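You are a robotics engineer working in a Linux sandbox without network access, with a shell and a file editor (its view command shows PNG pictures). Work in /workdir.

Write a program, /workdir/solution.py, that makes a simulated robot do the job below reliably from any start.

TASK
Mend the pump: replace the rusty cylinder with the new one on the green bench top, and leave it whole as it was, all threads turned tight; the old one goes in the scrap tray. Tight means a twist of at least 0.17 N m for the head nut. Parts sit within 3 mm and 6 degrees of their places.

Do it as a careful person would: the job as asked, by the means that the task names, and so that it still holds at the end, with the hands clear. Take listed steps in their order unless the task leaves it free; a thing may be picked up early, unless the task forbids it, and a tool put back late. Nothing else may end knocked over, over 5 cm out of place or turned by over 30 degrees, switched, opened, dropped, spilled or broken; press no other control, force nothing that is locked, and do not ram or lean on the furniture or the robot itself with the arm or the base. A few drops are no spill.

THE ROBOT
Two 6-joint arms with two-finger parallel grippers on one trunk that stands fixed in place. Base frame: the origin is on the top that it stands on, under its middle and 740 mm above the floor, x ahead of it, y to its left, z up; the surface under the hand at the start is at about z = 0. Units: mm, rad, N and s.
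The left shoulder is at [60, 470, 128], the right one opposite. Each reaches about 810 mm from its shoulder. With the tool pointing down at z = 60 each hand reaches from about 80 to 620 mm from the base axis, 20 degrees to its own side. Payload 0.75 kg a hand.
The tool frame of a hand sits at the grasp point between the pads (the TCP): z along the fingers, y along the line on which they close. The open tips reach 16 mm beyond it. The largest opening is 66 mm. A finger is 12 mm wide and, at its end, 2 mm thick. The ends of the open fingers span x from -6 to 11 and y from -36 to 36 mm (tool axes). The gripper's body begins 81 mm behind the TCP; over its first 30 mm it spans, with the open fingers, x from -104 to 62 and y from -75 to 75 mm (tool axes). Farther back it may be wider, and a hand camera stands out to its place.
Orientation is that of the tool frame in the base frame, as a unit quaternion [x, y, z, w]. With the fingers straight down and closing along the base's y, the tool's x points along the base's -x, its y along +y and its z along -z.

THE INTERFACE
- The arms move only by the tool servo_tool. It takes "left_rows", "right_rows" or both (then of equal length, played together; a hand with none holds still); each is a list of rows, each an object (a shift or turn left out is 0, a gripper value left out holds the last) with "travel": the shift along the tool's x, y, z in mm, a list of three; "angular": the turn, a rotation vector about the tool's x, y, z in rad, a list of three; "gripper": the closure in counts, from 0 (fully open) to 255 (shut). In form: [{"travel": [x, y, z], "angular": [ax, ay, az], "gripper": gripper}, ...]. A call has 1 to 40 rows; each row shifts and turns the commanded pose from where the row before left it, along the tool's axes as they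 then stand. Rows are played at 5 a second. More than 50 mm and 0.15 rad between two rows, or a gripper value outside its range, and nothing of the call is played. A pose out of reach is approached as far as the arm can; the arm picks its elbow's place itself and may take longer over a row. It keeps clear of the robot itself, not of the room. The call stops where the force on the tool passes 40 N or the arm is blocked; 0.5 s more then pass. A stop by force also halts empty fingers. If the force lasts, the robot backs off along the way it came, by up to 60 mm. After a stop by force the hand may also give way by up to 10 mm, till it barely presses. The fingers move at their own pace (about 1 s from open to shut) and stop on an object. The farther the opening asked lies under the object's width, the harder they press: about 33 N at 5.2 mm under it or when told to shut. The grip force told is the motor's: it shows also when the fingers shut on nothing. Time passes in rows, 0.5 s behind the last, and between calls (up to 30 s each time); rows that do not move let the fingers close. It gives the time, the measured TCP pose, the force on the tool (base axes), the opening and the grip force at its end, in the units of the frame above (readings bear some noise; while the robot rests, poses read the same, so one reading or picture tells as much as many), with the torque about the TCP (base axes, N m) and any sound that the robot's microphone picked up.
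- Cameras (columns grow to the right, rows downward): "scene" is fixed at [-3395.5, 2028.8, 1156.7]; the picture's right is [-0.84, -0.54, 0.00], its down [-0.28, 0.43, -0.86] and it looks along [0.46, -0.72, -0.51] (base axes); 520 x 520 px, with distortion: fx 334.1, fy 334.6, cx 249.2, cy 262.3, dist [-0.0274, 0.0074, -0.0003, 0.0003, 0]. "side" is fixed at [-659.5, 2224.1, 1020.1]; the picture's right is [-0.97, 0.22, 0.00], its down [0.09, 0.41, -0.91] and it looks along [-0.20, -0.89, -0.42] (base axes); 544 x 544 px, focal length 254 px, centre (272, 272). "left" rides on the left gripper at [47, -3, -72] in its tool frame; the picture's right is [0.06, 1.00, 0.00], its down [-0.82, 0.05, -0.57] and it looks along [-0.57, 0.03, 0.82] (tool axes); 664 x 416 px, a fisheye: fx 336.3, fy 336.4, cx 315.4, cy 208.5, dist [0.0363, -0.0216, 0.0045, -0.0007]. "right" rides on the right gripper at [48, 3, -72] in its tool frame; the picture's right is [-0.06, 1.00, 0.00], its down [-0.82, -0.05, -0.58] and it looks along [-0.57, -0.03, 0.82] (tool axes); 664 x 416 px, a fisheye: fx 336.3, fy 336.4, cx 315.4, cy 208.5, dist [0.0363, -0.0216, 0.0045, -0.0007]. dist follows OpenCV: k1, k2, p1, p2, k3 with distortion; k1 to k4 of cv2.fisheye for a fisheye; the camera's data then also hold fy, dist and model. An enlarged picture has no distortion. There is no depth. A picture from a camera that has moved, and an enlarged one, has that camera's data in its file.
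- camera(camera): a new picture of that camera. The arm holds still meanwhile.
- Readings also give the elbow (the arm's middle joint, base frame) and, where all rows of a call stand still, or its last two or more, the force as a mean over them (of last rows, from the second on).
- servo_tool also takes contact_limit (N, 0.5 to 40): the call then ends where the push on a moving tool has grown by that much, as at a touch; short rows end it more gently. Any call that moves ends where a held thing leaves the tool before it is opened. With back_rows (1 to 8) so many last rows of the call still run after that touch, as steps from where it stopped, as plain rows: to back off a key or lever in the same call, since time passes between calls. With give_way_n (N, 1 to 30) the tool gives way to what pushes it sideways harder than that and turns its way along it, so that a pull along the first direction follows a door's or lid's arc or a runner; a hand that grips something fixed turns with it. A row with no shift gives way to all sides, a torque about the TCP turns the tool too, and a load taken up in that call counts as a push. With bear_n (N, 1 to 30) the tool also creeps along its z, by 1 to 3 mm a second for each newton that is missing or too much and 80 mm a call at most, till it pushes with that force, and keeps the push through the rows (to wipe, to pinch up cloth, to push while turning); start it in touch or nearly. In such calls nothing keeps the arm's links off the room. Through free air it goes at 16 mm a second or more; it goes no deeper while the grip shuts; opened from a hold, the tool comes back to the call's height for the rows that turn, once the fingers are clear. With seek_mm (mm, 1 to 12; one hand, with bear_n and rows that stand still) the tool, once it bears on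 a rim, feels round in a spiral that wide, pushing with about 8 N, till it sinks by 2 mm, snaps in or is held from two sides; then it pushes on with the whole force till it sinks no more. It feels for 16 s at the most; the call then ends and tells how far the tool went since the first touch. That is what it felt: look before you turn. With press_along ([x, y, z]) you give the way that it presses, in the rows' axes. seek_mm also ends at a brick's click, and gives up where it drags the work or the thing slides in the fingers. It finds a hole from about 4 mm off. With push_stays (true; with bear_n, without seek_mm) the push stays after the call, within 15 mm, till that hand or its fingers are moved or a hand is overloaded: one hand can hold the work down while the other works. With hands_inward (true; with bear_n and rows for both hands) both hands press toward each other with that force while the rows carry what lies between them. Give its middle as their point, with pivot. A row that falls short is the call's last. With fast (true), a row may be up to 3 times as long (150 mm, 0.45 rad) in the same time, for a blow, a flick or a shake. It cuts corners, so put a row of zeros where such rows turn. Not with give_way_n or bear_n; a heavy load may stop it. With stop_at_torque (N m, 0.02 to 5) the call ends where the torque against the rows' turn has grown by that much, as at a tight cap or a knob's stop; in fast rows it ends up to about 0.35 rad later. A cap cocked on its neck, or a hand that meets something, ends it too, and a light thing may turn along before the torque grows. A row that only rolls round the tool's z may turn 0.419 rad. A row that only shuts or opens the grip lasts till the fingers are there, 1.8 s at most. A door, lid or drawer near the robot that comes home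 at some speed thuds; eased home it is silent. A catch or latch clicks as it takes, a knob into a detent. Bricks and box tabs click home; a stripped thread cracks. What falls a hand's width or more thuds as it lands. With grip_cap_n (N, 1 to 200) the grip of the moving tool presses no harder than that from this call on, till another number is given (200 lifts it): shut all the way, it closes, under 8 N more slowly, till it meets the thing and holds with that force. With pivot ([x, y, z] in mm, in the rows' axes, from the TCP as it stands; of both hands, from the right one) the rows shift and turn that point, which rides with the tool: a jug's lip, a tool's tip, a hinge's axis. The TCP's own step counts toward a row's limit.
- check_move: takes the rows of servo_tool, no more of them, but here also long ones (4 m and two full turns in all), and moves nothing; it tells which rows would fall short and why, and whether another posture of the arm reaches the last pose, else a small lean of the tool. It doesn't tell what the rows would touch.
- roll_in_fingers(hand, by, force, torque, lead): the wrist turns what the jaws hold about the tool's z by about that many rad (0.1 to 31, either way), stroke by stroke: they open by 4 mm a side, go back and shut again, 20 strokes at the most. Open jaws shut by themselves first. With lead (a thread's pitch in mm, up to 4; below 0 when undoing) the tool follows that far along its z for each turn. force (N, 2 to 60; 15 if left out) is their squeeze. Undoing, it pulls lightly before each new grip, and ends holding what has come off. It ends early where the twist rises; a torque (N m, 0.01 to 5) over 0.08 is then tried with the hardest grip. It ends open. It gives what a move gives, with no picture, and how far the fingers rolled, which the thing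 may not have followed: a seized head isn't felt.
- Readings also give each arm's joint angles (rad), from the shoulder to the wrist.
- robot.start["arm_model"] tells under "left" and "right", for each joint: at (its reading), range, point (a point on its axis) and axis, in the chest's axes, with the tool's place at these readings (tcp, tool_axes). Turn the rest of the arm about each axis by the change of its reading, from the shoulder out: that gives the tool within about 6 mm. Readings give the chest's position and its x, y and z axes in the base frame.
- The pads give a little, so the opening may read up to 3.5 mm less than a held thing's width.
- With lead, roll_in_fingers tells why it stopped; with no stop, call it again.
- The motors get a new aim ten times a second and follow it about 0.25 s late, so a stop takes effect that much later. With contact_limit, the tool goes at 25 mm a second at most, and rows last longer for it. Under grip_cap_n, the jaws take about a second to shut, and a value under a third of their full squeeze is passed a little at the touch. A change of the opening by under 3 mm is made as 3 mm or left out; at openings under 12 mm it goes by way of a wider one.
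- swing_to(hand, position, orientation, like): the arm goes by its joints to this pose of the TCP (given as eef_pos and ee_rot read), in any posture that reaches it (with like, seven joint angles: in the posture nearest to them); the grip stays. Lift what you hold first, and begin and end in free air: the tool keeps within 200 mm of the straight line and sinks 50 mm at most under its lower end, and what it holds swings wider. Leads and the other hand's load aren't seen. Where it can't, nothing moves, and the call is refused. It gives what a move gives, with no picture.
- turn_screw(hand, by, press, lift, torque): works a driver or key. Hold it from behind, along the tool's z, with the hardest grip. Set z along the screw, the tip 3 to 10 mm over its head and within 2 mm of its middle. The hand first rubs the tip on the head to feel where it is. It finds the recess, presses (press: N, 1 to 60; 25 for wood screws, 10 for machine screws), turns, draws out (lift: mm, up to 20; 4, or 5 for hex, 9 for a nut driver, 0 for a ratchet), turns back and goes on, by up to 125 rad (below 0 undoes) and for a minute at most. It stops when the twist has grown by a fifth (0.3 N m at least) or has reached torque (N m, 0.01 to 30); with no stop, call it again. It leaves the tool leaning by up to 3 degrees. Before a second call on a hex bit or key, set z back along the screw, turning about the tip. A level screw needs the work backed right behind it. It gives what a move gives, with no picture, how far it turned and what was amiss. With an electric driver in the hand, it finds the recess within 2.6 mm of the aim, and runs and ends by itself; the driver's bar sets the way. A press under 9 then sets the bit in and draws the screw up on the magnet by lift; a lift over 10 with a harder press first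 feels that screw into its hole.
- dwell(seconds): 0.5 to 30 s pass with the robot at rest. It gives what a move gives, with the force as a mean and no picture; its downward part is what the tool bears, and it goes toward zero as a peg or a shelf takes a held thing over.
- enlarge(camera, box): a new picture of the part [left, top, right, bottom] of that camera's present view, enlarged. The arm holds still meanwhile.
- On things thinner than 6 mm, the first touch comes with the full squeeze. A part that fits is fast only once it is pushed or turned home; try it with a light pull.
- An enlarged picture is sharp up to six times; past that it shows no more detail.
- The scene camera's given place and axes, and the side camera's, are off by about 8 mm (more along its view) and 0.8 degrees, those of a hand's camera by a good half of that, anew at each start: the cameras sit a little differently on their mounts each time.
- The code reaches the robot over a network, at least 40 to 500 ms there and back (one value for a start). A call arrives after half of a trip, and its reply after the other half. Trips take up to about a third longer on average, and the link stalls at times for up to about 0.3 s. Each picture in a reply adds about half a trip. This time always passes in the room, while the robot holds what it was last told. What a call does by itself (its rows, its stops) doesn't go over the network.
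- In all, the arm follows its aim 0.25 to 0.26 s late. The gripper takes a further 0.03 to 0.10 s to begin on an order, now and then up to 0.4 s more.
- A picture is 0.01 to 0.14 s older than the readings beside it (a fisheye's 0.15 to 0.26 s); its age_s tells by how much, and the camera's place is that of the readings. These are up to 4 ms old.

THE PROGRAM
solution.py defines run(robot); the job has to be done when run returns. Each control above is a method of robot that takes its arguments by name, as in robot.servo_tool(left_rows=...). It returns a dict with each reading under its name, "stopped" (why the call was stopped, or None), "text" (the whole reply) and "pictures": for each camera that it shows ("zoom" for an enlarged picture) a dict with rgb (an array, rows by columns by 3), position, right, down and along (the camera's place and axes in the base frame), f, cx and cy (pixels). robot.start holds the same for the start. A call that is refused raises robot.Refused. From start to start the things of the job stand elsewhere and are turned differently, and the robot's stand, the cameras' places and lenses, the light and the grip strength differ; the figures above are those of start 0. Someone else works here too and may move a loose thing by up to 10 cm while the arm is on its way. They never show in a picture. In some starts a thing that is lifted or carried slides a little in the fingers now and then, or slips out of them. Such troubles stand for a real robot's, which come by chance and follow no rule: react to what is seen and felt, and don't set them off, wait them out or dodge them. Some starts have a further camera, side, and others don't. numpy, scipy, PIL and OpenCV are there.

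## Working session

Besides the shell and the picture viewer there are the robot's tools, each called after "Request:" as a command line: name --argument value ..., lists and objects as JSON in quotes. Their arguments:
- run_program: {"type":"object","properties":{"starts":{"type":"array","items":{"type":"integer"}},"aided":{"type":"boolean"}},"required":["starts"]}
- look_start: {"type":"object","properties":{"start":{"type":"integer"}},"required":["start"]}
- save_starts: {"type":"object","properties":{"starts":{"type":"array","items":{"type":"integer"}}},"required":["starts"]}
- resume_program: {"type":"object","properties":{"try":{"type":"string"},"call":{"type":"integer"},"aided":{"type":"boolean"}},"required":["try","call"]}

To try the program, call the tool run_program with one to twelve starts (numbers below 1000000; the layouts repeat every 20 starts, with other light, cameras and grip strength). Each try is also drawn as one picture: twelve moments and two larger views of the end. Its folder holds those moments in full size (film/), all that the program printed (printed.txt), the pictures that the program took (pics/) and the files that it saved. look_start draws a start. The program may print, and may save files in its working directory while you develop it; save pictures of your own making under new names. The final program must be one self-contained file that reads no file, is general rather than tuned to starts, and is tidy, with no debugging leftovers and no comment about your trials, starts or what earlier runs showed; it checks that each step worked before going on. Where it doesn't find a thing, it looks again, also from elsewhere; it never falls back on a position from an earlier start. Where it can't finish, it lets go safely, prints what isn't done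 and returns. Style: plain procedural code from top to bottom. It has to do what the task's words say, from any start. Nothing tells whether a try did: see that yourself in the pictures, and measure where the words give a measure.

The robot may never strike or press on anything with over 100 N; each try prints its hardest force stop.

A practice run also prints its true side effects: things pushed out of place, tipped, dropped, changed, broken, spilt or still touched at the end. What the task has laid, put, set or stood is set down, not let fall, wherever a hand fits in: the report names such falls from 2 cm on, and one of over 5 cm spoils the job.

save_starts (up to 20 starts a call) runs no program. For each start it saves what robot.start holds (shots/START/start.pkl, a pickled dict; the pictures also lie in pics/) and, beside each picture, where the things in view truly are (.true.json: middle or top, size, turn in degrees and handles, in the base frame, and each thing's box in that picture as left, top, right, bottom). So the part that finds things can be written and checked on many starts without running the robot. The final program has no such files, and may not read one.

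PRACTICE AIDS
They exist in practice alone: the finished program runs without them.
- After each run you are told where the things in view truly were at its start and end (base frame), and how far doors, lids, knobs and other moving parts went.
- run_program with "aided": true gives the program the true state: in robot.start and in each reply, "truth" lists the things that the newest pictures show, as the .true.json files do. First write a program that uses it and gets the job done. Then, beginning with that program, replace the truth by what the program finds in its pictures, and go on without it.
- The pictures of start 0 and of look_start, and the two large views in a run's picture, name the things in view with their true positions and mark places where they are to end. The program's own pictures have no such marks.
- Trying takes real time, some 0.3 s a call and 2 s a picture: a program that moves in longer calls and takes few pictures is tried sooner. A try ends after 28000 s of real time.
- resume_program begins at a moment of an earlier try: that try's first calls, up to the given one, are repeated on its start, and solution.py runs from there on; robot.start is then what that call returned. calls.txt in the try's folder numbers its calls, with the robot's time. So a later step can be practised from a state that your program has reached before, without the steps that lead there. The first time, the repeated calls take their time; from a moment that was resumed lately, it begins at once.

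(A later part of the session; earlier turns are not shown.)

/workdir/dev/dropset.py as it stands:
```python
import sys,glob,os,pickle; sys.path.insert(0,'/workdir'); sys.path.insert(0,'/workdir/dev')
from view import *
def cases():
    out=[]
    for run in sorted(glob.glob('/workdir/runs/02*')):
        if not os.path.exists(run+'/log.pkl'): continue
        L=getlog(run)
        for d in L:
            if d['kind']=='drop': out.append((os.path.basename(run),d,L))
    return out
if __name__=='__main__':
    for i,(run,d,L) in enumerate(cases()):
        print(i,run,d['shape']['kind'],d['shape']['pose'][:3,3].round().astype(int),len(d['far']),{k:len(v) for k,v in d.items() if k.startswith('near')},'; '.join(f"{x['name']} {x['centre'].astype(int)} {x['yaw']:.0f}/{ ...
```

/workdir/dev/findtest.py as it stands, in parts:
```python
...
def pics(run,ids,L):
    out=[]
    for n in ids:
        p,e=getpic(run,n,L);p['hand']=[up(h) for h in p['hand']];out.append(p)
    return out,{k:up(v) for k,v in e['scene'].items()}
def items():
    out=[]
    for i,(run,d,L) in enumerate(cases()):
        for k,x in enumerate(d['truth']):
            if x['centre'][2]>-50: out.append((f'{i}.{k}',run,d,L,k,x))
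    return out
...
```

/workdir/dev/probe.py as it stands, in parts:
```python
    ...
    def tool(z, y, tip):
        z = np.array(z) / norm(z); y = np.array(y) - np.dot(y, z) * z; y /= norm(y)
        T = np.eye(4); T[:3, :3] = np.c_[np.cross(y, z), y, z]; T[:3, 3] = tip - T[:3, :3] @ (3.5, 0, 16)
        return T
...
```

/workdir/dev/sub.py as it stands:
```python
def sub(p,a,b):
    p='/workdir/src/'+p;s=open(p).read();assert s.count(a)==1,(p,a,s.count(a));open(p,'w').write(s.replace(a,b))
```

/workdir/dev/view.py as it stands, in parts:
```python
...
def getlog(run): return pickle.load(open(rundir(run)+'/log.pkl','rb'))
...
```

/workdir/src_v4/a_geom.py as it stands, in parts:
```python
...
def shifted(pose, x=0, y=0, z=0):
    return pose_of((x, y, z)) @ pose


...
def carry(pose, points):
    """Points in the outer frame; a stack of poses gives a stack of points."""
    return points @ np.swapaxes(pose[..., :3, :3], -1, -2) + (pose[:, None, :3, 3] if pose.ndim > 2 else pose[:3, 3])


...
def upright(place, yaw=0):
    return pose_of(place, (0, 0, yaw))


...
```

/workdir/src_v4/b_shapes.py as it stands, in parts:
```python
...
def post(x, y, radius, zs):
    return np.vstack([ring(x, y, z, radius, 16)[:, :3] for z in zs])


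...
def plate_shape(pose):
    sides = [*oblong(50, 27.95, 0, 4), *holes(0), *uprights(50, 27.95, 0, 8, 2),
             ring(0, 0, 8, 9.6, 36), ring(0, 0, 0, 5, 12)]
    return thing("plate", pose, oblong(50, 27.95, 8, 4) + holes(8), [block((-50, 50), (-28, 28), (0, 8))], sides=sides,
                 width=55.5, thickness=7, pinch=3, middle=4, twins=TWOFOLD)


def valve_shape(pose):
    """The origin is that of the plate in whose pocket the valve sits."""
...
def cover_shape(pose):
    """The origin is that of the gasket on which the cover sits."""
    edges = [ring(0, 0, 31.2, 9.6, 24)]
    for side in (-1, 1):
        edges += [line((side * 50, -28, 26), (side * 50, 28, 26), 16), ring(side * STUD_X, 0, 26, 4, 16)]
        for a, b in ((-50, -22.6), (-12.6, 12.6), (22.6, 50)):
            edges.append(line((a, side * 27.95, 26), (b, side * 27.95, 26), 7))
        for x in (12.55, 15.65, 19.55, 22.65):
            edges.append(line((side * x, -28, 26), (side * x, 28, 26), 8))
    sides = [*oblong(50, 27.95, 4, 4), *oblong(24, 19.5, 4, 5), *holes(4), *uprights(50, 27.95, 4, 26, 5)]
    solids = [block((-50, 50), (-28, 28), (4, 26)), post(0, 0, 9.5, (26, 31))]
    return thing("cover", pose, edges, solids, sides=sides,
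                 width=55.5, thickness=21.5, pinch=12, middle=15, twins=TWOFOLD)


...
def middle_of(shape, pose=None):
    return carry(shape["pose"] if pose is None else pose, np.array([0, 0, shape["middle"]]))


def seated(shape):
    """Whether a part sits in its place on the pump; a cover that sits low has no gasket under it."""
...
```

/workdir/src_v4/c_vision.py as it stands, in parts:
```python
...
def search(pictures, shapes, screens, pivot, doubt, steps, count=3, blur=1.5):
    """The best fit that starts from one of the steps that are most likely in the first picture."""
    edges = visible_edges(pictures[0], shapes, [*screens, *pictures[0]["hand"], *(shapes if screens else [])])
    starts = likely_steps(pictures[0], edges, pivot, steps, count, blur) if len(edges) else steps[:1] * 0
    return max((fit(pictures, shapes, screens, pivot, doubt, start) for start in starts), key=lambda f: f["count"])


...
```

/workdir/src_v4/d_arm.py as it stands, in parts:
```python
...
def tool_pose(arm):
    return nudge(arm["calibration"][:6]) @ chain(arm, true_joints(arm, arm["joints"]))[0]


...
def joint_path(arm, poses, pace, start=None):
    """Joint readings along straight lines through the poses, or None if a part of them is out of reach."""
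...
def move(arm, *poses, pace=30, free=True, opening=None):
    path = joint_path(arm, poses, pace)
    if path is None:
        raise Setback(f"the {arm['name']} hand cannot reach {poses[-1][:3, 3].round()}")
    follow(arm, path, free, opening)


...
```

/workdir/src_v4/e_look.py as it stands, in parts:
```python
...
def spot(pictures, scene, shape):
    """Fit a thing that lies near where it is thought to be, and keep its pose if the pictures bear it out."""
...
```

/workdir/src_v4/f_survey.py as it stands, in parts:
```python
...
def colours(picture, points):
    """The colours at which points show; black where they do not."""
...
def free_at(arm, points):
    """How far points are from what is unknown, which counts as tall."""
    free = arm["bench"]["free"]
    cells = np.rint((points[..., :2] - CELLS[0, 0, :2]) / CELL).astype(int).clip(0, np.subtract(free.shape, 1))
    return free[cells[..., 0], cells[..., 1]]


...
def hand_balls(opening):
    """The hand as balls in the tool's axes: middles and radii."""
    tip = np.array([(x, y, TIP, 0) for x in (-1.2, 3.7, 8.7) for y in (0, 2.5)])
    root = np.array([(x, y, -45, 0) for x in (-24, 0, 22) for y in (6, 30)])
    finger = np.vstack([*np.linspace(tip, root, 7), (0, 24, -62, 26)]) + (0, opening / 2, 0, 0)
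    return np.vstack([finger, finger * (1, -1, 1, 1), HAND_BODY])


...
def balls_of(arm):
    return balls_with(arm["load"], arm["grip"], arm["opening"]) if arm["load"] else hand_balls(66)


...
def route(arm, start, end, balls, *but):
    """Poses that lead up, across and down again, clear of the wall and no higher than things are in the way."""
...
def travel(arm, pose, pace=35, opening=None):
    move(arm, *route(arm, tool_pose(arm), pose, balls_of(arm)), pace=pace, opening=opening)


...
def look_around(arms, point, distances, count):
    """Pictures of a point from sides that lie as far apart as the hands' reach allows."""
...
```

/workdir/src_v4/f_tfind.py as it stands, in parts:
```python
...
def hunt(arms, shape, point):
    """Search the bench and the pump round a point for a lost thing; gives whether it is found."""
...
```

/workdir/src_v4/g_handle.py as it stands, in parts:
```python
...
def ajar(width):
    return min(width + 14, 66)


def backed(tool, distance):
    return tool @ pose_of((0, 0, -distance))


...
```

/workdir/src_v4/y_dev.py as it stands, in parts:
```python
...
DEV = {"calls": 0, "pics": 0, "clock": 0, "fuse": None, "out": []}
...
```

View /workdir/v/hit.png

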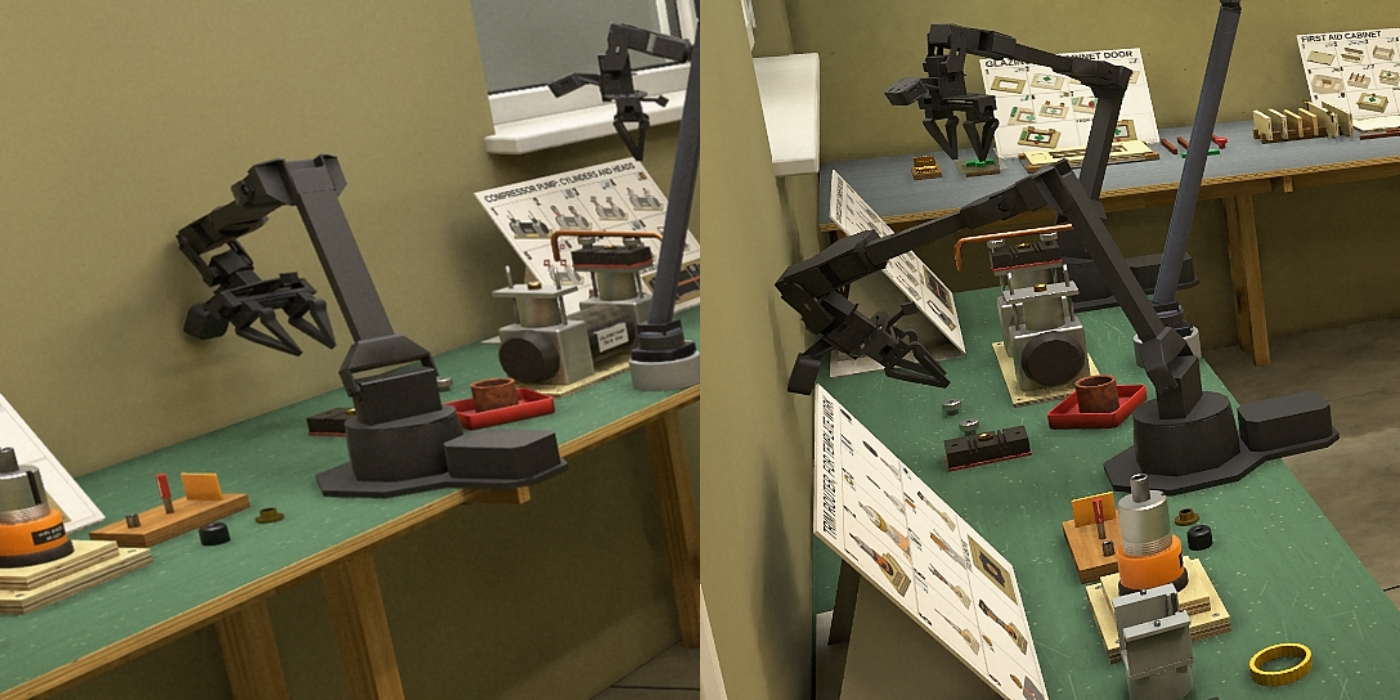

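```bash
cd /workdir && grep -n "backed(" src/*.py | cut -c1-170; grep -n "def find_again" -A 20 src/h_steps.py; grep -n "def confirm" -A 12 src/e_look.py;  grep -n "def withdraw" -A 12 src/h_steps.py; cat dev/full.py; cat dev/sub.py; ls dev
```

```text
src/g_handle.py:15:def backed(tool, distance):
src/g_handle.py:30:    return [*route(arm, tool_pose(arm), backed(tool, 80), hand_balls(66)), tool]
src/g_handle.py:37:        travel(arm, backed(shape["pose"] @ hold, distance), pace, ajar(width))
src/g_handle.py:40:    move(arm, backed(target, 24), backed(target, 4), pace=8)
src/g_handle.py:41:    settle(arm, backed(target, 4))
src/g_handle.py:67:        move(arm, backed(shifted(tool, z=6), 24 + 100 * (1 + tool[2, 2])), pace=6)
src/g_handle.py:95:    move(arm, backed(tool_pose(arm), 30), backed(tool_pose(arm), distance), pace=12)
src/g_handle.py:125:    start, end = backed(shape["pose"] @ hold, 30), pose @ hold
src/g_handle.py:126:    if joints_for(arm, end, arm["zero"]) is None or room_for(arm, hand_balls(66), [backed(end, 70)], shape) < 0:
src/g_handle.py:129:    return reachable(arm, [*route(arm, tool_pose(arm), start, hand_balls(66)), *way, end, backed(end, 70), end])
src/g_handle.py:190:    rooms = np.min([room_for(arm, balls, backed(poses @ hold, distance), shape) for distance in (0, 25, 50)], 0)
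src/g_handle.py:226:            room = np.min([room_for(arm, balls, backed(tools, distance), shape) for distance in (0, 25, 50)], 0)
src/h_steps.py:325:            follow(arm, joint_path(arm, [backed(tool, 50)], 12) or [arm["joints"]] * 2)
344:def find_again(arms, shape):
345-    """Search for a lost thing; a gasket or a valve may be hidden by the part that fell with it."""
346-    scene, point = arms[0]["scene"], middle_of(shape)
347-    mate = scene.get(({"gasket": "cover", "valve": "plate"}.get(shape["kind"]), arms[0]["side"]))
348-    if shape["kind"] == "gasket" and seated(mate):
349-        shape.update(pose=mate["pose"], state="loose", tumbled=False)
350-    elif not hunt(arms, shape, point):
351-        covered = mate and (shape["kind"] == "gasket" or mate["tumbled"])
352-        if covered:
353-            point = middle_of(mate)
354-            rearrange(arms[0], mate)
355-        if not (covered and hunt(arms, shape, point)):
356-            hunt_everywhere(arms, shape)
357-    together = mate and norm(middle_of(shape) - middle_of(shape, mate["pose"])) < 2
358-    if together and not (shape["tumbled"] or mate["tumbled"]):
359-        stack(*((shape, mate) if shape["kind"] == "gasket" else (mate, shape)))
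360-    if shape["kind"] == "nut":
361-        shape["screwed"] = on_pump(shape) and norm((shape["pose"] - shape["seat"])[:2, 3]) < 3
362-
363-
364-def recover(arms):
97:def confirm(arm, shape):
98-    """Look whether a thing is where it is thought to be, and a plate still has its valve."""
99-    pictures = [look(arm)]
100-    there = spot(pictures, arm["scene"], shape)
101-    if there and shape["kind"] == "plate" and "bare" in shape:
102-        there = spot(pictures, arm["scene"], {**shape["rider"], "pose": shape["pose"], "tumbled": True})
103-    if not there:
104-        lose(shape)
105-        raise Setback(f"the {shape['kind']} is not where it was")
106-
107-
108-def check_grip(arm, pictures=None):
109-    """Fit the held part in pictures of either hand, and note how it lies in the fingers."""
317:def withdraw(arm):
318-    """Take a hand out of whatever it was at."""
319-    tool = tool_pose(arm)
320-    if tool[2, 3] < 280 and min(room_for(arm, balls_of(arm), [tool]), headroom(balls_of(arm), tool)) < 20:
321-        if arm["load"]:
322-            lift_off(arm)
323-        else:
324-            set_fingers(arm, min(arm["opening"] + 14, 66))
325-            follow(arm, joint_path(arm, [backed(tool, 50)], 12) or [arm["joints"]] * 2)
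326-    stand_by(arm)
327-
328-
329-def lay_down(arm):
def main(robot):
    job(robot)
def sub(p,a,b):
    p='/workdir/src/'+p;s=open(p).read();assert s.count(a)==1,(p,a,s.count(a));open(p,'w').write(s.replace(a,b))
G.pkl
c1.py
c2.py
common.py
cover.py
crop.py
cur.py
cylfit.py
drift.py
drops.py
drops2.py
dropset.py
dropview.py
dry.py
dryfix.py
e1.py
e10.py
e11.py
e2.py
e3.py
e4.py
e5.py
e6.py
e7.py
e8.py
e9.py
edge0.py
empty.py
f1.py
f2.py
f3.py
findtest.py
full.py
g1.py
g2.py
g3.py
g4.py
g5.pkl
g5.py
g6.py
gapt.py
gapt2.py
k1.py
k2.py
m1.py
m2.py
maps.py
meas.py
mem.py
nutchk.py
nutcurve.py
nutfit.py
odd.py
p1.py
pole.py
poses.py
probe.py
r1.py
rect.py
resume.py
sb.py
standtest.py
stress.py
sub.py
t1.py
t101.py
t4.py
t45.py
t45b.py
t45c.py
t45d.py
t45e.py
t46.py
t4b.py
t88.py
t88b.py
t89.py
traychk.py
trayview.py
util.py
valvetest.py
view.py
vis0.py
walls.py
```

```bash
cd /workdir && cat dev/valvetest.py; cat dev/common.py 2>/dev/null | head -40; cat dev/util.py | head -40; ls runs | wc -l; ls runs/*/log.pkl | wc -l; grep -l "plate slipped\|valve slipped" runs/*/dev.txt runs/*/printed.txt
```

```text
from findtest import *
for run in sorted(glob.glob('/workdir/runs/02[23]*')):
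    L=getlog(run);out=[]
    for d in L:
        if d['kind']=='spot' and 'plate' in d['text'] and ('plate',1) in d['scene']:
            (p,),scene=pics(run,[d['pic']],L);S.DEV['arm']={'name':'x','mount':0,'opening':0,'joints':0,'scene':{}}
            v={**S.valve_shape(scene['plate',1]['pose']),'tumbled':True};S.DEV['out'].clear();S.spot([p],scene,v)
            a=S.DEV['out'][-1].split()[4:6]
            v={**S.valve_shape(S.shifted(scene['plate',1]['pose'],x=16,y=8)),'tumbled':True};S.spot([p],scene,v)
            out.append('/'.join(a)+' ('+S.DEV['out'][-1].split()[4]+')')
    print(run[-7:],*out)

def slack(arm):
    return f"F {arm['force']} slack {((arm['aim'] - arm['joints']) * 1000).round(1)} fr {(arm['friction'] * 1000).round(1)} open {arm['opening']} {arm['squeeze']}"


def test(arm, *poses, **k):
    move(arm, *poses, **k)
    say("moved", arm["name"], mm(gap(poses[-1], tool_pose(arm))), slack(arm))


def unsettle(arm):
    arm["aim doubt"] = np.maximum(arm["aim doubt"], 0.01)


def where(arm):
    t = tool_pose(arm)
    return f"{t[:3, 3].round(1)} yaw {np.degrees(yaw_of(t)):.1f} z {t[:3, 2].round(3) * 57.3}"


def roll(arm, angle, pace=0.41, **options):
    """Turn the last joint alone; a positive angle is anticlockwise seen from behind the tool."""
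    count = int(abs(angle) / pace) + 1
    reply = arm["robot"].servo_tool(**{arm["name"] + "_rows": [{"angular": [0, 0, -angle / count]}] * count}, **options)
    note_readings(arm, reply)
    arm["aim"] = np.r_[arm["aim"][:5], arm["joints"][5] if reply["stopped"] else arm["aim"][5] + angle]
    return not reply["stopped"]


def twist(arm):
    return np.array(arm["reply"][arm["name"] + "_ft_torque"])[2]


def rolls(angle):
    count = int(abs(angle) / 0.41) + 1
    return [{"angular": [0, 0, -angle / count]}] * count


def send(arm, rows, **options):
    note_readings(arm, arm["robot"].servo_tool(**{arm["name"] + "_rows": rows}, **options))

import numpy as np, pickle, glob, json, os
from PIL import Image
from scipy.spatial.transform import Rotation as Rot
np.set_printoptions(suppress=True,precision=2,linewidth=200)
def load(run,imgs=True):
    L=pickle.load(open(f'/workdir/runs/{run}/log.pkl','rb'))
    files=sorted(glob.glob(f'/workdir/runs/{run}/pics/*.png'),key=lambda f:int(os.path.basename(f).split('_')[0]))
    first={os.path.basename(f)[4:-4]:f for f in files if os.path.basename(f).startswith('000')}
    rest=[f for f in files if not os.path.basename(f).startswith('000')]
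    k=0;last={}
    for d in L:
        for a,b in last.items(): d.setdefault(a,b)
        last={a:b for a,b in d.items() if a.startswith(('left_','right_'))}
        for n,c in d['pictures'].items():
            if d['kind']=='start': f=first.get(n)
            else: f=rest[k]; k+=1
            c['file']=f
            if imgs and f: c['rgb']=np.array(Image.open(f).convert('RGB'))
    return L
141
114
runs/021_start59/dev.txt
runs/023_start62/dev.txt
runs/023_start64/dev.txt
runs/023_start66/dev.txt
runs/023_start67/dev.txt
runs/024_start41/dev.txt
runs/026_start46/dev.txt
runs/033_start88/dev.txt
runs/033_start89/dev.txt
runs/038_start104/dev.txt
runs/038_start107/dev.txt
runs/043_start121/dev.txt
runs/024_start41/printed.txt
runs/026_start46/printed.txt
runs/033_start88/printed.txt
runs/033_start89/printed.txt
runs/038_start104/printed.txt
runs/038_start107/printed.txt
runs/043_start121/printed.txt
runs/050_start201/printed.txt
runs/051_start206/printed.txt
runs/052_start213/printed.txt
runs/052_start214/printed.txt
```

```bash
cd /workdir && cat dev/findtest.py; cat build.sh; for r in 033_start88 033_start89 038_start104 038_start107 043_start121; do echo == $r; grep -n -i "valve\|SETBACK" runs/$r/dev.txt | cut -c1-170 | head -24; done
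```

```text
from dropset import *
import time
MK={'nut':S.nut_shape,'gasket':S.gasket_shape,'cover':S.cover_shape,'plate':S.plate_shape,'valve':S.valve_shape,'cylinder':S.cylinder_shape,'pipe':S.pipe_shape,'tray':S.tray_shape}
KIND={'head nut':'nut','head gasket':'gasket','head cover':'cover','valve plate':'plate','outlet valve':'valve','cylinder':'cylinder','rusty cylinder':'cylinder','copper pipe':'pipe'}
def up(v): return {'sides':[],'barrels':[],'tumbled':False,**v}
def pics(run,ids,L):
    out=[]
    for n in ids:
        p,e=getpic(run,n,L);p['hand']=[up(h) for h in p['hand']];out.append(p)
    return out,{k:up(v) for k,v in e['scene'].items()}
def items():
    out=[]
    for i,(run,d,L) in enumerate(cases()):
        for k,x in enumerate(d['truth']):
            if x['centre'][2]>-50: out.append((f'{i}.{k}',run,d,L,k,x))
    return out
def centre(shape,pose):
    c=shape['corners'];return S.carry(pose,(c.min(0)+c.max(0))/2)
if __name__=='__main__':
    for name,run,d,L,k,x in items():
        if sys.argv[1:] and name not in sys.argv[1:] and KIND[x['name']] not in sys.argv[1:]: continue
        shape=MK[KIND[x['name']]](d['shape']['seat']);P,scene=pics(run,d['far'],L);t=time.time()
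        if x['name'].startswith('rusty'): shape['warm']=True
        poses=np.vstack([S.resting_poses(scene,shape,d['shape']['pose'][:3,3],220),S.seated_poses(shape)])
        fits=S.pick_out(P,scene,shape,poses)
        show=lambda fits:' | '.join(f"{S.norm(centre(shape,f['pose'])-x['centre']):.0f}mm {np.degrees(S.tilt_of(f['pose'])):.0f} {f['share']:.2f} {f['count']}" for f in fits)
        near=d.get(f'near{k}',d.get('near0'));txt=''
        if near:
            N,_=pics(run,near,L)
            txt='NEAR '+show(S.pick_out(N,scene,shape,np.vstack([S.resting_poses(scene,shape,x['centre'],8),*([S.jolted(np.tile(fits[0]['pose']@S.pose_of((0,0,shape['middle'])),(500,1,1)),2,.05)] if fits and S.norm(centre(shape,fits[0]['pose'])-x['centre'])<20 else [])]))[:2])
        print(name,shape['kind'],x['tilt'],f'{time.time()-t:.0f}s',show(fits[:2]),txt,flush=True)
#!/bin/bash
# usage: build.sh experiment.py
cd /workdir
cat src/[a-h]_*.py "$1" src/y_dev.py > solution.py && python3 -m py_compile solution.py
== 033_start88
24:[84 p23] SETBACK strip_head the nut slipped out of the fingers
61:[181 p43] SETBACK strip_head the right hand cannot reach [-161. -135.   60.]
77:[226 p50] SETBACK strip_head the nut slipped out of the fingers
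88:[261 p60] SETBACK strip_head the gasket slipped out of the fingers
158:[409 p102] SETBACK strip_head the plate slipped out of the fingers
169:[431 p109]    truth valve plate [  1  95 154] -89/0; outlet valve [  1  95 161] -87/0
171:[443 p113]   guess valve 4 0.73 0.31 [  1.  95. 161.] 168
172:[452 p116] closely valve 3 0.87 0.60 [  1.  95. 162.] 1
173:[452 p116]    truth outlet valve [  1  95 161] -87/0
176:[458 p117]    spot left 0.86 62 valve [ 0.3  0.1 -0.5] [ 0. -0. -0.] at [  0.9  95.1 149.5]
178:[460 p118]    spot left 0.88 63 valve [ 0.2  0.1 -0.1] [ 0. -0. -0.] at [  0.9  95.1 150.1]
182:[467 p119]    truth valve plate [  1  94 204] -90/1; outlet valve [  1  94 211] -88/1
184:[470 p120]    truth valve plate [-141   99   43] 150/1; outlet valve [-141   99   50] 152/1
187:[476 p121]    spot left 0.82 59 valve [-0.1 -0.  -0.7] [-0.  0.  0.] at [-146.7   99.4   -0.8]
192:[486 p123] SETBACK scrap_cylinder the cylinder slipped out of the fingers
232:[561 p142] SETBACK fit_cylinder the cylinder slipped out of the fingers
293:[662 p172]    spot left 0.75 54 valve [-0.1 -0.1 -0.5] [-0.  0.  0.] at [-146.7   98.6   -0. ]
295:[664 p173]    spot left 0.88 63 valve [ 0.1  0.3 -1. ] [0. 0. 0.] at [-146.3   99.2   -0.7]
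299:[670 p174]    truth valve plate [-146   98   33] 150/0; outlet valve [-146   98   40] 152/0
301:[671 p174] SETBACK build_head the plate slipped out of the fingers
305:[693 p181]    truth valve plate [-147   99    4] 151/0; outlet valve [-146   99   11] 151/0
307:[705 p185]   guess valve 4 0.74 0.17 [  0. -96. 192.] 164
308:[715 p188] closely valve 3 0.60 0.18 [  0. -95. 190.] 137
309:[715 p188]    truth outlet valve [-146   99   11] 151/0
== 033_start89
20:[41 p17] SETBACK park_pipe the pipe slipped out of the fingers
63:[180 p44] SETBACK strip_head the gasket slipped out of the fingers
91:[236 p58] SETBACK strip_head the plate slipped out of the fingers
102:[258 p65]    truth valve plate [  0  95 154] -91/0; outlet valve [  0  95 161] -88/0
105:[270 p69]   guess valve 4 0.65 0.45 [  0.  95. 161.] 3
106:[279 p72] closely valve 3 0.77 0.53 [  0.  95. 161.] 1
107:[279 p72]    truth outlet valve [  0  95 161] -88/0
110:[285 p73]    spot left 0.85 61 valve [ 0.4  0.4 -1.2] [ 0.  0. -0.] at [  0.3  95.6 149.3]
112:[287 p74]    spot left 0.88 63 valve [ 0.4  0.3 -0.5] [ 0.  0. -0.] at [  0.2  95.4 150.1]
116:[295 p74] SETBACK strip_head the plate slipped out of the fingers
127:[317 p81]    truth valve plate [  0  95 154] -91/0; outlet valve [  0  95 161] -88/0
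129:[329 p85]   guess valve 4 0.67 0.46 [  0.  95. 161.] 6
130:[338 p88] closely valve 3 0.81 0.57 [  0.  95. 161.] 1
131:[338 p88]    truth outlet valve [  0  95 161] -88/0
134:[344 p89]    spot left 0.81 58 valve [ 0.6 -0.1 -1.3] [-0.  0.  0.] at [ -0.1  94.9 149.3]
136:[346 p90]    spot left 0.93 67 valve [ 0.4  0.  -0.5] [ 0. -0. -0.] at [  0.5  95.  150.2]
140:[355 p91]    truth valve plate [  0  94 202] -91/1; outlet valve [  1  94 209] -88/1
143:[357 p92]    truth valve plate [109 411  39] -90/2; outlet valve [110 411  46] -87/2
147:[363 p93]    spot left 0.81 58 valve [ 0.3 -0.1 -0.4] [-0.  0.  0.] at [110.3 414.8  -0.4]
== 038_start104
51:[171 p41]    truth valve plate [  0  95 208] -90/0; outlet valve [  0  95 215] -90/0
53:[173 p42]    truth valve plate [-143  186   41] -90/1; outlet valve [-143  186   48] -90/1
56:[179 p43]    spot left 0.90 65 valve [-0.1 -0.2 -0.1] [-0.  0. -0.] at [-145.2  190.7   -0.3]
99:[244 p59]    spot left 0.89 64 valve [ 0.1 -0.1 -0.4] [-0.  0. -0.] at [-145.3  190.2   -0.4]
101:[246 p60]    spot left 0.93 67 valve [-0.1 -0.1  0.2] [-0.  0. -0.] at [-145.8  189.8    0.6]
105:[252 p61]    truth valve plate [-145  189   33] -90/0; outlet valve [-145  189   40] -90/0
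107:[255 p62]    truth valve plate [  0  95 218] -90/0; outlet valve [  0  95 225] -90/0
109:[257 p63]    truth valve plate [  1  94 204] -90/0; outlet valve [  1  94 211] -90/0
113:[262 p64]    truth valve plate [  0  93 198] -90/1; outlet valve [  0  93 205] -90/1
115:[265 p65]    truth valve plate [  0  95 218] -90/0; outlet valve [  0  95 225] -90/0
117:[267 p66]    truth valve plate [  1  92 201] -90/0; outlet valve [  1  91 208] -90/0
121:[272 p67]    truth valve plate [  0  95 190] -90/0; outlet valve [  0  95 197] -90/0
123:[273 p67] SETBACK build_head the plate slipped out of the fingers
129:[297 p74]    truth valve plate [ -1  95 154] -90/0; outlet valve [ -1  95 161] -89/0
131:[309 p78]   guess valve 4 0.83 0.58 [ -1.  95. 161.] 2
132:[318 p81] closely valve 3 0.86 0.62 [ -1.  95. 161.] 1
133:[318 p81]    truth outlet valve [ -1  95 161] -89/0
184:[490 p98] SETBACK fit_nuts a nut does not draw down
219:[683 p111] SETBACK fit_nuts a nut does not draw down
254:[872 p124] SETBACK fit_nuts a nut does not draw down
286:[1051 p136] SETBACK fit_nuts a nut does not draw down
321:[1240 p149] SETBACK fit_nuts a nut does not draw down
353:[1419 p161] SETBACK fit_nuts a nut does not draw down
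440:[1929 p188] SETBACK fit_nuts a nut does not draw down
== 038_start107
50:[174 p41]    truth valve plate [  0  94 208] -90/0; outlet valve [  0  94 215] -90/0
53:[176 p42]    truth valve plate [188 263  37] -30/1; outlet valve [188 264  44] -30/1
57:[182 p43]    spot left 0.85 61 valve [-0.1  0.1 -0.4] [-0.  0.  0.] at [189.8 265.2  -0.2]
99:[245 p59]    spot left 0.88 63 valve [-0.1  0.1 -0.2] [-0.  0.  0.] at [189.9 265.2   0.2]
102:[247 p60]    spot left 0.90 65 valve [-0.   0.2 -0.3] [-0.  0. -0.] at [189.5 264.9  -0.2]
107:[253 p61]    truth valve plate [190 264  34] -30/0; outlet valve [190 264  41] -30/0
109:[254 p61] SETBACK build_head the plate slipped out of the fingers
113:[277 p68]    truth valve plate [108 192   8] -56/5; outlet valve [108 193  15] -57/5
115:[289 p72]   guess valve 4 0.68 0.48 [109. 192.  15.] 10
116:[298 p75] closely valve 3 0.81 0.57 [109. 193.  15.] 4
117:[298 p75]    truth outlet valve [108 193  15] -57/5
122:[303 p76] SETBACK build_head the plate is not where it was
126:[327 p83]    truth valve plate [108 192   8] -56/5; outlet valve [108 193  15] -57/5
128:[339 p87]   guess valve 4 0.72 0.52 [109. 192.  15.] 7
129:[348 p90] closely valve 3 0.81 0.55 [108. 192.  15.] 7
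130:[348 p90]    truth outlet valve [108 193  15] -57/5
132:[351 p90] set right valve left width 17.5 pick -7.0 set 0.0 tilt 7.0 to 0.0 [215. 220.  -4.] fails 0.0
133:[353 p91]    spot left 0.89 64 valve [ 0.1  0.2 -0.1] [ 1.1 -1.6 -0. ] at [107.4 191.7   4.2]
134:[355 p92]    spot left 0.90 65 valve [-0.2  0.1 -0.4] [2. 0. 0.] at [107.2 191.8   3.8]
135:[357 p92] close in valve [-0.1  0.8  0.3] [ 0.1  0.1 -0.2]
136:[358 p92] grab valve 16.6
137:[361 p93]    grip left 0.90 64 valve [ 0.9  0.1 -0.9] [-0.5  0.8  0. ] at [108.1 193.9  33.8] 3.3
138:[361 p93]    truth outlet valve [109 194  45] -57/5
139:[363 p94]    grip left 0.93 65 valve [-0.1  0.1  0. ] [-0.3 -0.4  0. ] at [215.1 220.   35.2] 1.3
== 043_start121
48:[166 p41]    truth valve plate [  1  95 207] -90/0; outlet valve [  1  95 214] -90/0
50:[168 p42]    truth valve plate [217 188  37] 120/1; outlet valve [218 188  44] 120/1
53:[174 p43]    spot left 0.86 62 valve [ 0.3 -0.  -0. ] [ 0. -0.  0.] at [220.2 189.5  -0.1]
90:[234 p59]    spot left 0.89 64 valve [ 0.1 -0.1 -0.1] [ 0. -0.  0.] at [220.3 189.5   0. ]
92:[236 p60]    spot left 0.90 65 valve [-0.1 -0.1 -0.6] [ 0.  0. -0.] at [219.6 189.4  -1.1]
96:[242 p61]    truth valve plate [221 190  33] 120/0; outlet valve [221 190  40] 120/0
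98:[243 p61] SETBACK build_head the plate slipped out of the fingers
104:[267 p68]    truth valve plate [266 164   4] -132/180; outlet valve [ 60 196   7] 46/0
106:[279 p72]   guess valve 4 0.67 0.37 [-171.  160.   30.] 36
107:[289 p75] closely valve 3 0.41 0.21 [-171.  158.   25.] 12
108:[289 p75]    truth outlet valve [ 60 196   7] 46/0
109:[289 p75]   guess valve 4 0.66 0.26 [-170.  160.   31.] 73
110:[289 p75]   guess valve 4 0.59 0.27 [ 43. 239.  21.] 112
111:[299 p78] closely valve 3 0.49 0.19 [ 36. 240.  13.] 134
112:[299 p78]    truth outlet valve [ 60 196   7] 46/0
113:[299 p78]   guess valve 4 0.52 0.29 [122. 231.  22.] 94
114:[308 p81] closely valve 3 0.44 0.34 [125. 235.  25.] 59
115:[308 p81]    truth outlet valve [ 60 196   7] 46/0
116:[308 p81]   guess valve 4 0.49 0.23 [127. 233.  18.] 101
117:[308 p81]   guess valve 4 0.44 0.14 [ 42. 244.   8.] 109
118:[308 p81]   guess valve 4 0.24 0.17 [-67. 179. 144.] 103
119:[308 p81]   guess valve 4 0.25 0.20 [ 24.  72. 250.] 39
120:[308 p81]   guess valve 4 0.23 0.17 [ 26. 116. 280.] 34
121:[308 p81]   guess valve 4 0.26 0.22 [ 39. 158. 134.] 38
```

```bash
cd /workdir && cat dev/dropset.py | head -50; cat dev/view.py | head -40; grep -n "def spot" -A 14 src/e_look.py; sed -n 1,70p src/g_handle.py
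```

```text
import sys,glob,os,pickle; sys.path.insert(0,'/workdir'); sys.path.insert(0,'/workdir/dev')
from view import *
def cases():
    out=[]
    for run in sorted(glob.glob('/workdir/runs/02*')):
        if not os.path.exists(run+'/log.pkl'): continue
        L=getlog(run)
        for d in L:
            if d['kind']=='drop': out.append((os.path.basename(run),d,L))
    return out
if __name__=='__main__':
    for i,(run,d,L) in enumerate(cases()):
        print(i,run,d['shape']['kind'],d['shape']['pose'][:3,3].round().astype(int),len(d['far']),{k:len(v) for k,v in d.items() if k.startswith('near')},'; '.join(f"{x['name']} {x['centre'].astype(int)} {x['yaw']:.0f}/{x['tilt']}" for x in d['truth']))
"""usage: view.py run out cols scale spec...   spec = picid[:x0,y0,x1,y1][:raw]  (pictures shown rotated by 180)"""
import sys,glob,os,pickle; sys.path.insert(0,'/workdir')
import numpy as np,cv2
from PIL import Image
import solution as S
np.set_printoptions(suppress=True,precision=2,linewidth=200)
def rundir(run):
    return run if os.path.isdir(run) else sorted(glob.glob(f'/workdir/runs/{run}*'))[0]
def getlog(run): return pickle.load(open(rundir(run)+'/log.pkl','rb'))
def picfiles(run):
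    fs=sorted(glob.glob(rundir(run)+'/pics/*.png'),key=lambda f:int(os.path.basename(f).split('_')[0]))
    n=[d for d in getlog(run) if d['kind']=='end']
    return fs[-n[0]['pics']:] if n else [f for f in fs if not os.path.basename(f).startswith('000')]
def getpic(run,i,L=None,k=-1):
    L=L or getlog(run);ds=[d for d in L if d.get('pic')==i]
    rgb=np.array(Image.open(picfiles(run)[i-1]).convert('RGB'))
    if not ds: return {'rgb':rgb},None
    d=ds[k];p={**d['cam'],'rgb':rgb,'eye':d['eye'],'hand':d['held'],'id':i}
    if d['cam'].get('model')=='fisheye': p['open']=S.open_pixels(p,d['opening'],d['mount'])
    return p,d
def draw(p,d,scale=2,box=None,raw=False,pts=(),label=''):
    im=p['rgb'];H,W=im.shape[:2];x0,y0,x1,y1=box or (0,0,W,H)
    im=cv2.resize(im[y0:y1,x0:x1],None,fx=scale,fy=scale,interpolation=cv2.INTER_CUBIC)
    sets=list(pts)
    if d and not raw:
        scr=[*d['scene'].values(),*d['held']]
        for shapes,col in((list(d['scene'].values()),(0,255,0)),(d['held'],(0,200,255)),(d['extra'],(255,0,255))):
            if shapes: sets.append((S.visible_edges(p,shapes,scr if col!=(255,0,255) else scr+d['extra'])[:,:3],col))
        sets.append((S.visible_edges(p,d['held'][:1],[])[:,:3],(0,200,255)))
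    for P,col in sets:
        if len(P)==0: continue
        for u,v in S.project(p,S.carry(S.inv(p['eye']),np.atleast_2d(P))):
            if abs(u)<3000 and abs(v)<3000: cv2.circle(im,(int(((u-x0+.5)*scale-.5)*16),int(((v-y0+.5)*scale-.5)*16)),14,col,-1,cv2.LINE_AA,4)
    im=np.ascontiguousarray(im[::-1,::-1])
    cv2.putText(im,label,(4,14),0,.45,(255,255,0))
    return im
def tile(ims,cols,out):
    h=max(i.shape[0] for i in ims);w=max(i.shape[1] for i in ims)
    W=np.zeros((h*((len(ims)+cols-1)//cols),w*cols,3),np.uint8)
    for k,i in enumerate(ims): W[k//cols*h:k//cols*h+i.shape[0],k%cols*w:k%cols*w+i.shape[1]]=i
85:def spot(pictures, scene, shape):
86-    """Fit a thing that lies near where it is thought to be, and keep its pose if the pictures bear it out."""
87-    tilt = 0.004 if tilt_of(shape["pose"]) < 0.03 else 0.04
88-    found = search(pictures, [shape], present(scene), pose_of(shape["pose"][:3, 3]), [3, 3, 1.5, tilt, tilt, 0.03],
89-                   grid(span(6, 1), span(6, 1), 0, 0, 0, 0))
90-    before = shape["pose"]  # DEV
91-    if agrees(found):
92-        shape["pose"] = found["motion"] @ shape["pose"]
93-    trace("spot", DEV["arm"], pictures[-1], f"{found['share']:.2f} {found['count']} {shape['kind']} {mm(gap(before, shape['pose']))} at {shape['pose'][:3, 3].round(1)}")  # DEV
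94-    return agrees(found)
95-
96-
97-def confirm(arm, shape):
98-    """Look whether a thing is where it is thought to be, and a plate still has its valve."""
99-    pictures = [look(arm)]
# ---------------------------------------------------------------- handling parts

PAD_X = 3.5


def pinch(shape, lean=0):
    """The tool's usual pose on a part, in the part's axes; a nut lies on the axis of the wrist."""
    return hand_at((0, 0, shape["pinch"]), 0, lean) @ pose_of((0 if shape["kind"] == "nut" else -PAD_X, 0, -TIP))


def ajar(width):
    return min(width + 14, 66)


def backed(tool, distance):
    return tool @ pose_of((0, 0, -distance))


def with_load(arm, pose):
    return pose @ inv(arm["grip"])


def unsettle(arm):
    arm["aim doubt"] = np.maximum(arm["aim doubt"], 0.008)


def approach(arm, shape, hold):
    """The way from where the hand is to a hold on a part."""
    tool = shape["pose"] @ hold
    return [*route(arm, tool_pose(arm), backed(tool, 80), hand_balls(66)), tool]


def close_in(arm, shape, hold, width):
    """Bring the open fingers round a part, looking on the way whether it is still there."""
    stand_by(arm["other"])
    for distance, pace in ((80, 35), (28, 14)):
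        travel(arm, backed(shape["pose"] @ hold, distance), pace, ajar(width))
        look(arm) if shape["state"] == "fixed" else confirm(arm, shape)
    target = shape["pose"] @ hold
    move(arm, backed(target, 24), backed(target, 4), pace=8)
    settle(arm, backed(target, 4))
    move(arm, target, pace=3, free=target[2, 3] > 50)
    say("close in", shape["kind"], mm(gap(target, tool_pose(arm))))  # DEV


def grab(arm, shape, hold, width):
    """Shut the fingers on a part, and see that they stop at its width."""
    set_fingers(arm, 0)
    say("grab", shape["kind"], arm["opening"])  # DEV
    if abs(arm["opening"] - width) > (1.3 if shape["kind"] == "gasket" else 2.8):
        set_fingers(arm, ajar(width))
        lose(shape)
        raise Setback(f"the {shape['kind']} is not gripped")
    grip = inv(tool_pose(arm)) @ shape["pose"]
    grip[1, 3] -= (grip @ hold @ (PAD_X, 0, TIP, 1))[1]
    arm["load"], arm["grip"], arm["held at"], shape["state"] = shape, grip, arm["opening"], "held"
    unsettle(arm)


def lift_off(arm):
    """Raise the held part straight up until it is clear of the studs or the bench."""
    tool, bottom = tool_pose(arm), lowest(arm["load"], tool_pose(arm) @ arm["grip"])
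    move(arm, shifted(tool, z=6), pace=2.5)
    if bottom > CYLINDER_Z - 10:
        move(arm, shifted(tool, z=max(STUD_TOP + 12 - bottom, 12)), pace=6)
    else:
        move(arm, backed(shifted(tool, z=6), 24 + 100 * (1 + tool[2, 2])), pace=6)
    check_grip(arm)
```

```bash
cd /workdir && ./build.sh dev/full.py && cat > dev/pocket.py <<'P'
from findtest import *
from collections import defaultdict
res=defaultdict(list)
for run in sorted(glob.glob('/workdir/runs/0[234]*')):
    if not os.path.exists(run+'/log.pkl'): continue
    try: L=getlog(run)
    except Exception: continue
    txt=open(run+'/dev.txt').read()
    if 'plate slipped' not in txt and 'valve slipped' not in txt and 'valve is not' not in txt: continue
    seen=set()
    for d in L:
        if d['kind']!='locate' or d['pic'] in seen or not d.get('truth'): continue
        seen.add(d['pic'])
        T=d['truth'];T=T.get('things',[]) if isinstance(T,dict) else T
        ref=[x for x in T if x['name']=='head cover' and abs(x['centre'][2]-175)<1 and x['tilt']<1]
        plates=[x for x in T if x['name']=='valve plate' and x['tilt']<3]
        valves=[x for x in T if x['name']=='outlet valve']
        m=[l for l in txt.split('\n') if 'origin' in l]
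        if not ref: continue
        o=np.array(min(ref,key=lambda x:x['centre'][1])['centre'])-(0,-95,175)
        for x in plates:
            c=np.array(x['centre'])-o
            if abs(c[1]+95)<3 and c[2]>100: continue
            if c[2]>20 and abs(c[2]-154)>2: continue
            if any(y['name']=='head cover' and S.norm(np.subtract(y['centre'],x['centre']))<30 for y in T): continue
            dist=S.norm(d['eye'][:3,3]-c)
            if not 190<dist<330: continue
            inside=any(S.norm(np.subtract(v['centre'],x['centre'])-(0,0,7))<2.5 for v in valves)
            (p,),scene=pics(run,[d['pic']],L)
            plate=S.plate_shape(S.upright(c-(0,0,4),np.radians(x['yaw']+90)))
            scene={k:v for k,v in scene.items() if k not in(('plate',1),('valve',1))};scene['plate',1]=plate
            S.DEV['arm']={'name':'x','mount':0,'opening':0,'joints':0,'scene':{}}
            if not S.spot([p],scene,plate): continue
            v={**S.valve_shape(plate['pose']),'tumbled':True};S.DEV['out'].clear();ok=S.spot([p],scene,v)
            a=S.DEV['out'][-1].split()[4:6]
            pts=S.carry(plate['pose'],S.post(0,0,7,[17]))
            col=S.colours(p,pts);col=col[col.any(1)]
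            brass=np.mean(col[:,2]<0.5*col[:,0]) if len(col) else -1
            res[inside].append((os.path.basename(run),d['pic'],round(dist),*a,round(S.norm(v['pose'][:3,3]-plate['pose'][:3,3]),1),round(brass,2)))
for k in res:
    print('INSIDE' if k else 'EMPTY',len(res[k]))
    print('; '.join(' '.join(str(x) for x in r[3:]) for r in res[k]))
P
cd dev && timeout 550 python3 pocket.py
```

```text
INSIDE 149
0.85 61 0.5 0.94; 0.90 65 0.3 0.38; 0.94 68 0.6 0.38; 0.00 0 0.0 -1; 0.90 65 0.4 1.0; 0.69 50 0.8 0.25; 0.92 66 1.3 0.88; 0.93 67 0.5 0.88; 0.88 61 1.0 0.88; 0.92 66 0.4 0.25; 0.93 67 0.4 0.12; 0.90 65 0.8 1.0; 0.97 70 1.1 0.75; 0.92 66 0.8 0.94; 0.89 64 0.4 1.0; 0.94 68 1.0 1.0; 0.93 67 0.6 0.94; 0.80 32 0.6 0.89; 0.77 51 0.9 0.38; 0.00 0 0.0 -1; 0.87 34 0.3 0.8; 0.20 9 0.0 0.5; 0.87 26 0.4 0.38; 0.71 47 0.2 0.31; 0.92 66 0.5 1.0; 0.80 53 0.9 0.25; 0.00 0 0.0 -1; 0.76 50 0.6 0.44; 0.92 66 0.7 1.0; 0.94 68 1.0 1.0; 0.85 61 0.3 0.0; 0.88 63 0.5 1.0; 0.83 60 0.9 0.88; 0.81 58 0.3 0.19; 0.00 0 0.0 -1; 0.92 66 0.7 1.0; 0.92 66 0.6 0.0; 1.00 9 0.0 1.0; 0.93 67 1.6 0.81; 0.90 65 0.6 0.75; 0.95 54 0.8 0.67; 1.00 13 0.0 0.0; 0.58 35 2.2 0.71; 0.40 6 0.0 -1; 0.94 68 1.5 1.0; 0.88 63 0.8 1.0; 0.93 67 0.7 0.25; 0.88 63 1.2 1.0; 0.92 66 1.2 1.0; 0.86 62 1.1 1.0; 0.89 64 1.1 1.0; 0.96 69 1.0 0.12; 0.86 62 1.2 1.0; 0.82 59 0.1 1.0; 0.78 31 0.5 0.0; 0.93 67 0.4 0.94; 0.85 29 6.3 0.0; 0.93 52 1.3 0.12; 0.90 65 0.6 0.0; 0.65 47 0.5 0.38; 0.85 61 0.6 0.94; 0.94 68 0.8 0.44; 0.87 58 1.2 0.44; 0.93 63 1.7 0.5; 0.94 68 0.7 0.25; 0.89 64 0.7 1.0; 0.75 54 1.0 0.0; 0.15 10 0.0 1.0; 0.84 56 0.9 0.38; 0.97 70 1.5 0.44; 0.96 55 0.4 0.42; 0.64 9 0.0 -1; 0.87 60 0.4 0.38; 0.94 68 0.3 0.0; 0.96 69 0.5 0.0; 0.16 10 0.0 1.0; 0.92 66 0.8 0.69; 0.00 0 0.0 0.94; 0.90 27 0.4 0.94; 0.85 61 0.4 0.31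; 0.75 54 1.4 0.0; 0.89 64 0.8 0.44; 0.88 57 1.6 0.31; 0.75 49 0.7 0.19; 0.78 56 0.9 0.06; 0.86 62 0.4 0.31; 0.90 65 1.0 1.0; 0.86 57 0.4 0.31; 0.76 50 1.6 0.25; 0.92 66 0.8 0.56; 0.90 65 1.1 0.25; 0.85 61 0.4 0.0; 0.72 50 0.8 0.38; 0.69 9 0.0 -1; 0.97 39 0.4 0.33; 0.94 68 0.9 0.38; 0.72 47 1.1 0.0; 0.86 62 0.7 0.31; 0.92 66 1.4 0.69; 0.82 55 0.5 0.12; 0.88 63 0.4 0.0; 0.67 48 1.1 0.0; 0.86 62 1.2 0.38; 0.94 68 1.3 1.0; 0.68 49 0.7 0.56; 0.60 43 0.4 1.0; 0.65 47 0.2 0.31; 0.88 63 1.2 0.62; 0.82 59 1.0 1.0; 0.80 55 0.5 0.0; 0.69 50 1.2 0.19; 0.75 54 0.6 0.94; 0.79 52 1.2 0.44; 0.82 54 0.7 0.44; 0.69 50 1.9 0.25; 0.67 48 0.7 0.38; 0.78 56 0.8 1.0; 0.67 44 0.8 0.31; 0.83 54 1.2 0.38; 0.71 51 0.6 0.69; 0.63 42 1.0 0.69; 0.88 63 1.0 0.62; 0.73 48 1.0 0.5; 0.88 63 0.7 0.94; 0.85 61 2.0 0.81; 0.86 62 1.1 0.81; 0.88 63 1.2 0.88; 0.82 59 1.1 0.12; 0.92 66 0.6 0.81; 0.88 63 0.3 0.81; 0.97 70 0.9 1.0; 0.83 55 0.5 0.62; 0.80 52 0.7 0.62; 0.78 56 0.4 0.12; 0.92 66 0.5 0.75; 0.90 65 0.3 0.69; 0.94 68 0.8 0.69; 0.88 63 0.6 0.31; 0.83 55 0.4 0.56; 0.70 37 7.8 0.62; 0.69 38 0.7 0.94; 0.90 65 0.7 0.94; 0.00 0 0.0 -1; 0.42 8 0.0 0.5; 0.00 0 0.0 -1; 0.89 8 0.0 0.5; 0.00 0 0.0 -1; 0.67 30 3.0 0.69; 0.79 27 0.6 0.62
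EMPTY 38
0.00 0 0.0 -1; 0.58 42 5.2 0.0; 0.61 44 9.1 0.0; 0.53 38 0.0 0.0; 0.53 38 0.0 0.0; 0.62 45 3.6 0.0; 0.49 35 0.0 0.0; 0.53 38 0.0 0.0; 0.00 0 0.0 0.0; 0.54 39 0.0 0.0; 0.35 25 0.0 0.0; 0.51 37 0.0 0.0; 0.54 39 0.0 0.0; 0.49 35 0.0 0.0; 0.58 42 2.3 0.0; 0.39 28 0.0 0.38; 0.56 40 8.4 0.0; 0.00 0 0.0 -1; 0.00 0 0.0 -1; 0.39 28 0.0 0.0; 0.51 37 0.0 0.0; 0.56 40 3.5 0.0; 0.64 46 7.7 0.0; 0.56 40 7.9 0.0; 0.46 33 0.0 0.0; 0.68 49 8.4 0.0; 0.47 34 0.0 0.0; 0.53 38 0.0 0.0; 0.59 42 9.0 0.0; 0.42 30 0.0 0.0; 0.56 40 8.1 0.0; 0.41 27 0.0 0.0; 0.08 3 0.0 0.0; 0.00 0 0.0 -1; 0.00 0 0.0 -1; 0.62 45 3.9 0.0; 0.38 25 0.0 0.0; 0.42 30 0.0 0.0
```

```bash
cd /workdir/dev && python3 - <<'P'
from sub import sub
sub('b_shapes.py','post(0, 0, 9.5, (26, 31))]','post(0, 0, 9.5, (15, 31))]')
sub('e_look.py','''def confirm(arm, shape):''','''def in_pocket(pictures, scene, valve, plate):
    """Whether pictures show the valve in the plate's pocket."""
    seen = {**valve, "pose": plate["pose"], "tumbled": True}
    return len(pictures) > 0 and spot(pictures, scene, seen) and norm(gap(plate["pose"], seen["pose"])[:3]) < 2.2


def confirm(arm, shape):''')
sub('e_look.py','''        there = spot(pictures, arm["scene"], {**shape["rider"], "pose": shape["pose"], "tumbled": True})''',
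'''        there = in_pocket(pictures, arm["scene"], shape["rider"], shape)''')
sub('g_handle.py','''def with_load(arm, pose):''','''def retreat(arm, tool, distance):
    """A pose backed along the tool, but raised instead as far as that would lead into the wall or the unknown."""
    poses = np.array([shifted(backed(tool, distance - rise), z=rise) for rise in np.linspace(0, distance, 9)])
    balls = balls_of(arm)
    free = (free_at(arm, carry(poses, balls[:, :3])) - balls[:, 3]).min(1)
    return [*poses[free > min(free[-1], 0)], poses[-1]][0]


def with_load(arm, pose):''')
sub('g_handle.py','route(arm, tool_pose(arm), backed(tool, 80), hand_balls(66)), tool]','route(arm, tool_pose(arm), retreat(arm, tool, 80), hand_balls(66)), tool]')
sub('g_handle.py','travel(arm, backed(shape["pose"] @ hold, distance), pace, ajar(width))','travel(arm, retreat(arm, shape["pose"] @ hold, distance), pace, ajar(width))')
sub('g_handle.py','move(arm, backed(shifted(tool, z=6), 24 + 100 * (1 + tool[2, 2])), pace=6)','move(arm, retreat(arm, shifted(tool, z=6), 24 + 100 * (1 + tool[2, 2])), pace=6)')
sub('h_steps.py','joint_path(arm, [backed(tool, 50)], 12)','joint_path(arm, [retreat(arm, tool, 50)], 12)')
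sub('h_steps.py','''    if shape["kind"] == "gasket" and seated(mate):
        shape.update(pose=mate["pose"], state="loose", tumbled=False)
    elif not hunt(arms, shape, point):
''','''    if shape["kind"] == "valve":
        with_mate = in_pocket(look_around(arms, middle_of(shape, mate["pose"]), (230, 300), 3), scene, shape, mate)
    else:
        with_mate = shape["kind"] == "gasket" and seated(mate)
    if with_mate:
        shape.update(pose=mate["pose"], state="loose", tumbled=mate["tumbled"])
    elif not hunt(arms, shape, point):
''')
P
cd /workdir; python3 - <<'P'
import re,glob,numpy as np
v=[]
for f in glob.glob('/workdir/runs/0[34]*/dev.txt'):
    for l in open(f):
        m=re.search(r'spot \w+ ([\d.]+) (\d+) valve \[([^\]]*)\]',l)
        if m: v.append((np.linalg.norm([float(x) for x in m[3].split()]),float(m[1]),f[14:26]))
v.sort(reverse=True);print(len(v),[(round(a,1),b,c) for a,b,c in v[:14]])
P
```

```text
206 [(np.float64(3.2), 0.78, '032_start46/'), (np.float64(3.1), 0.59, '032_start46/'), (np.float64(2.8), 0.71, '031_start46/'), (np.float64(2.1), 0.76, '031_start46/'), (np.float64(1.9), 1.0, '038_start107'), (np.float64(1.8), 0.88, '032_start46/'), (np.float64(1.7), 1.0, '038_start107'), (np.float64(1.6), 0.9, '044_start126'), (np.float64(1.4), 0.92, '037_start103'), (np.float64(1.4), 0.81, '033_start89/'), (np.float64(1.4), 0.96, '043_start121'), (np.float64(1.4), 0.79, '031_start46/'), (np.float64(1.3), 0.85, '033_start89/'), (np.float64(1.2), 0.81, '038_start106')]
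```

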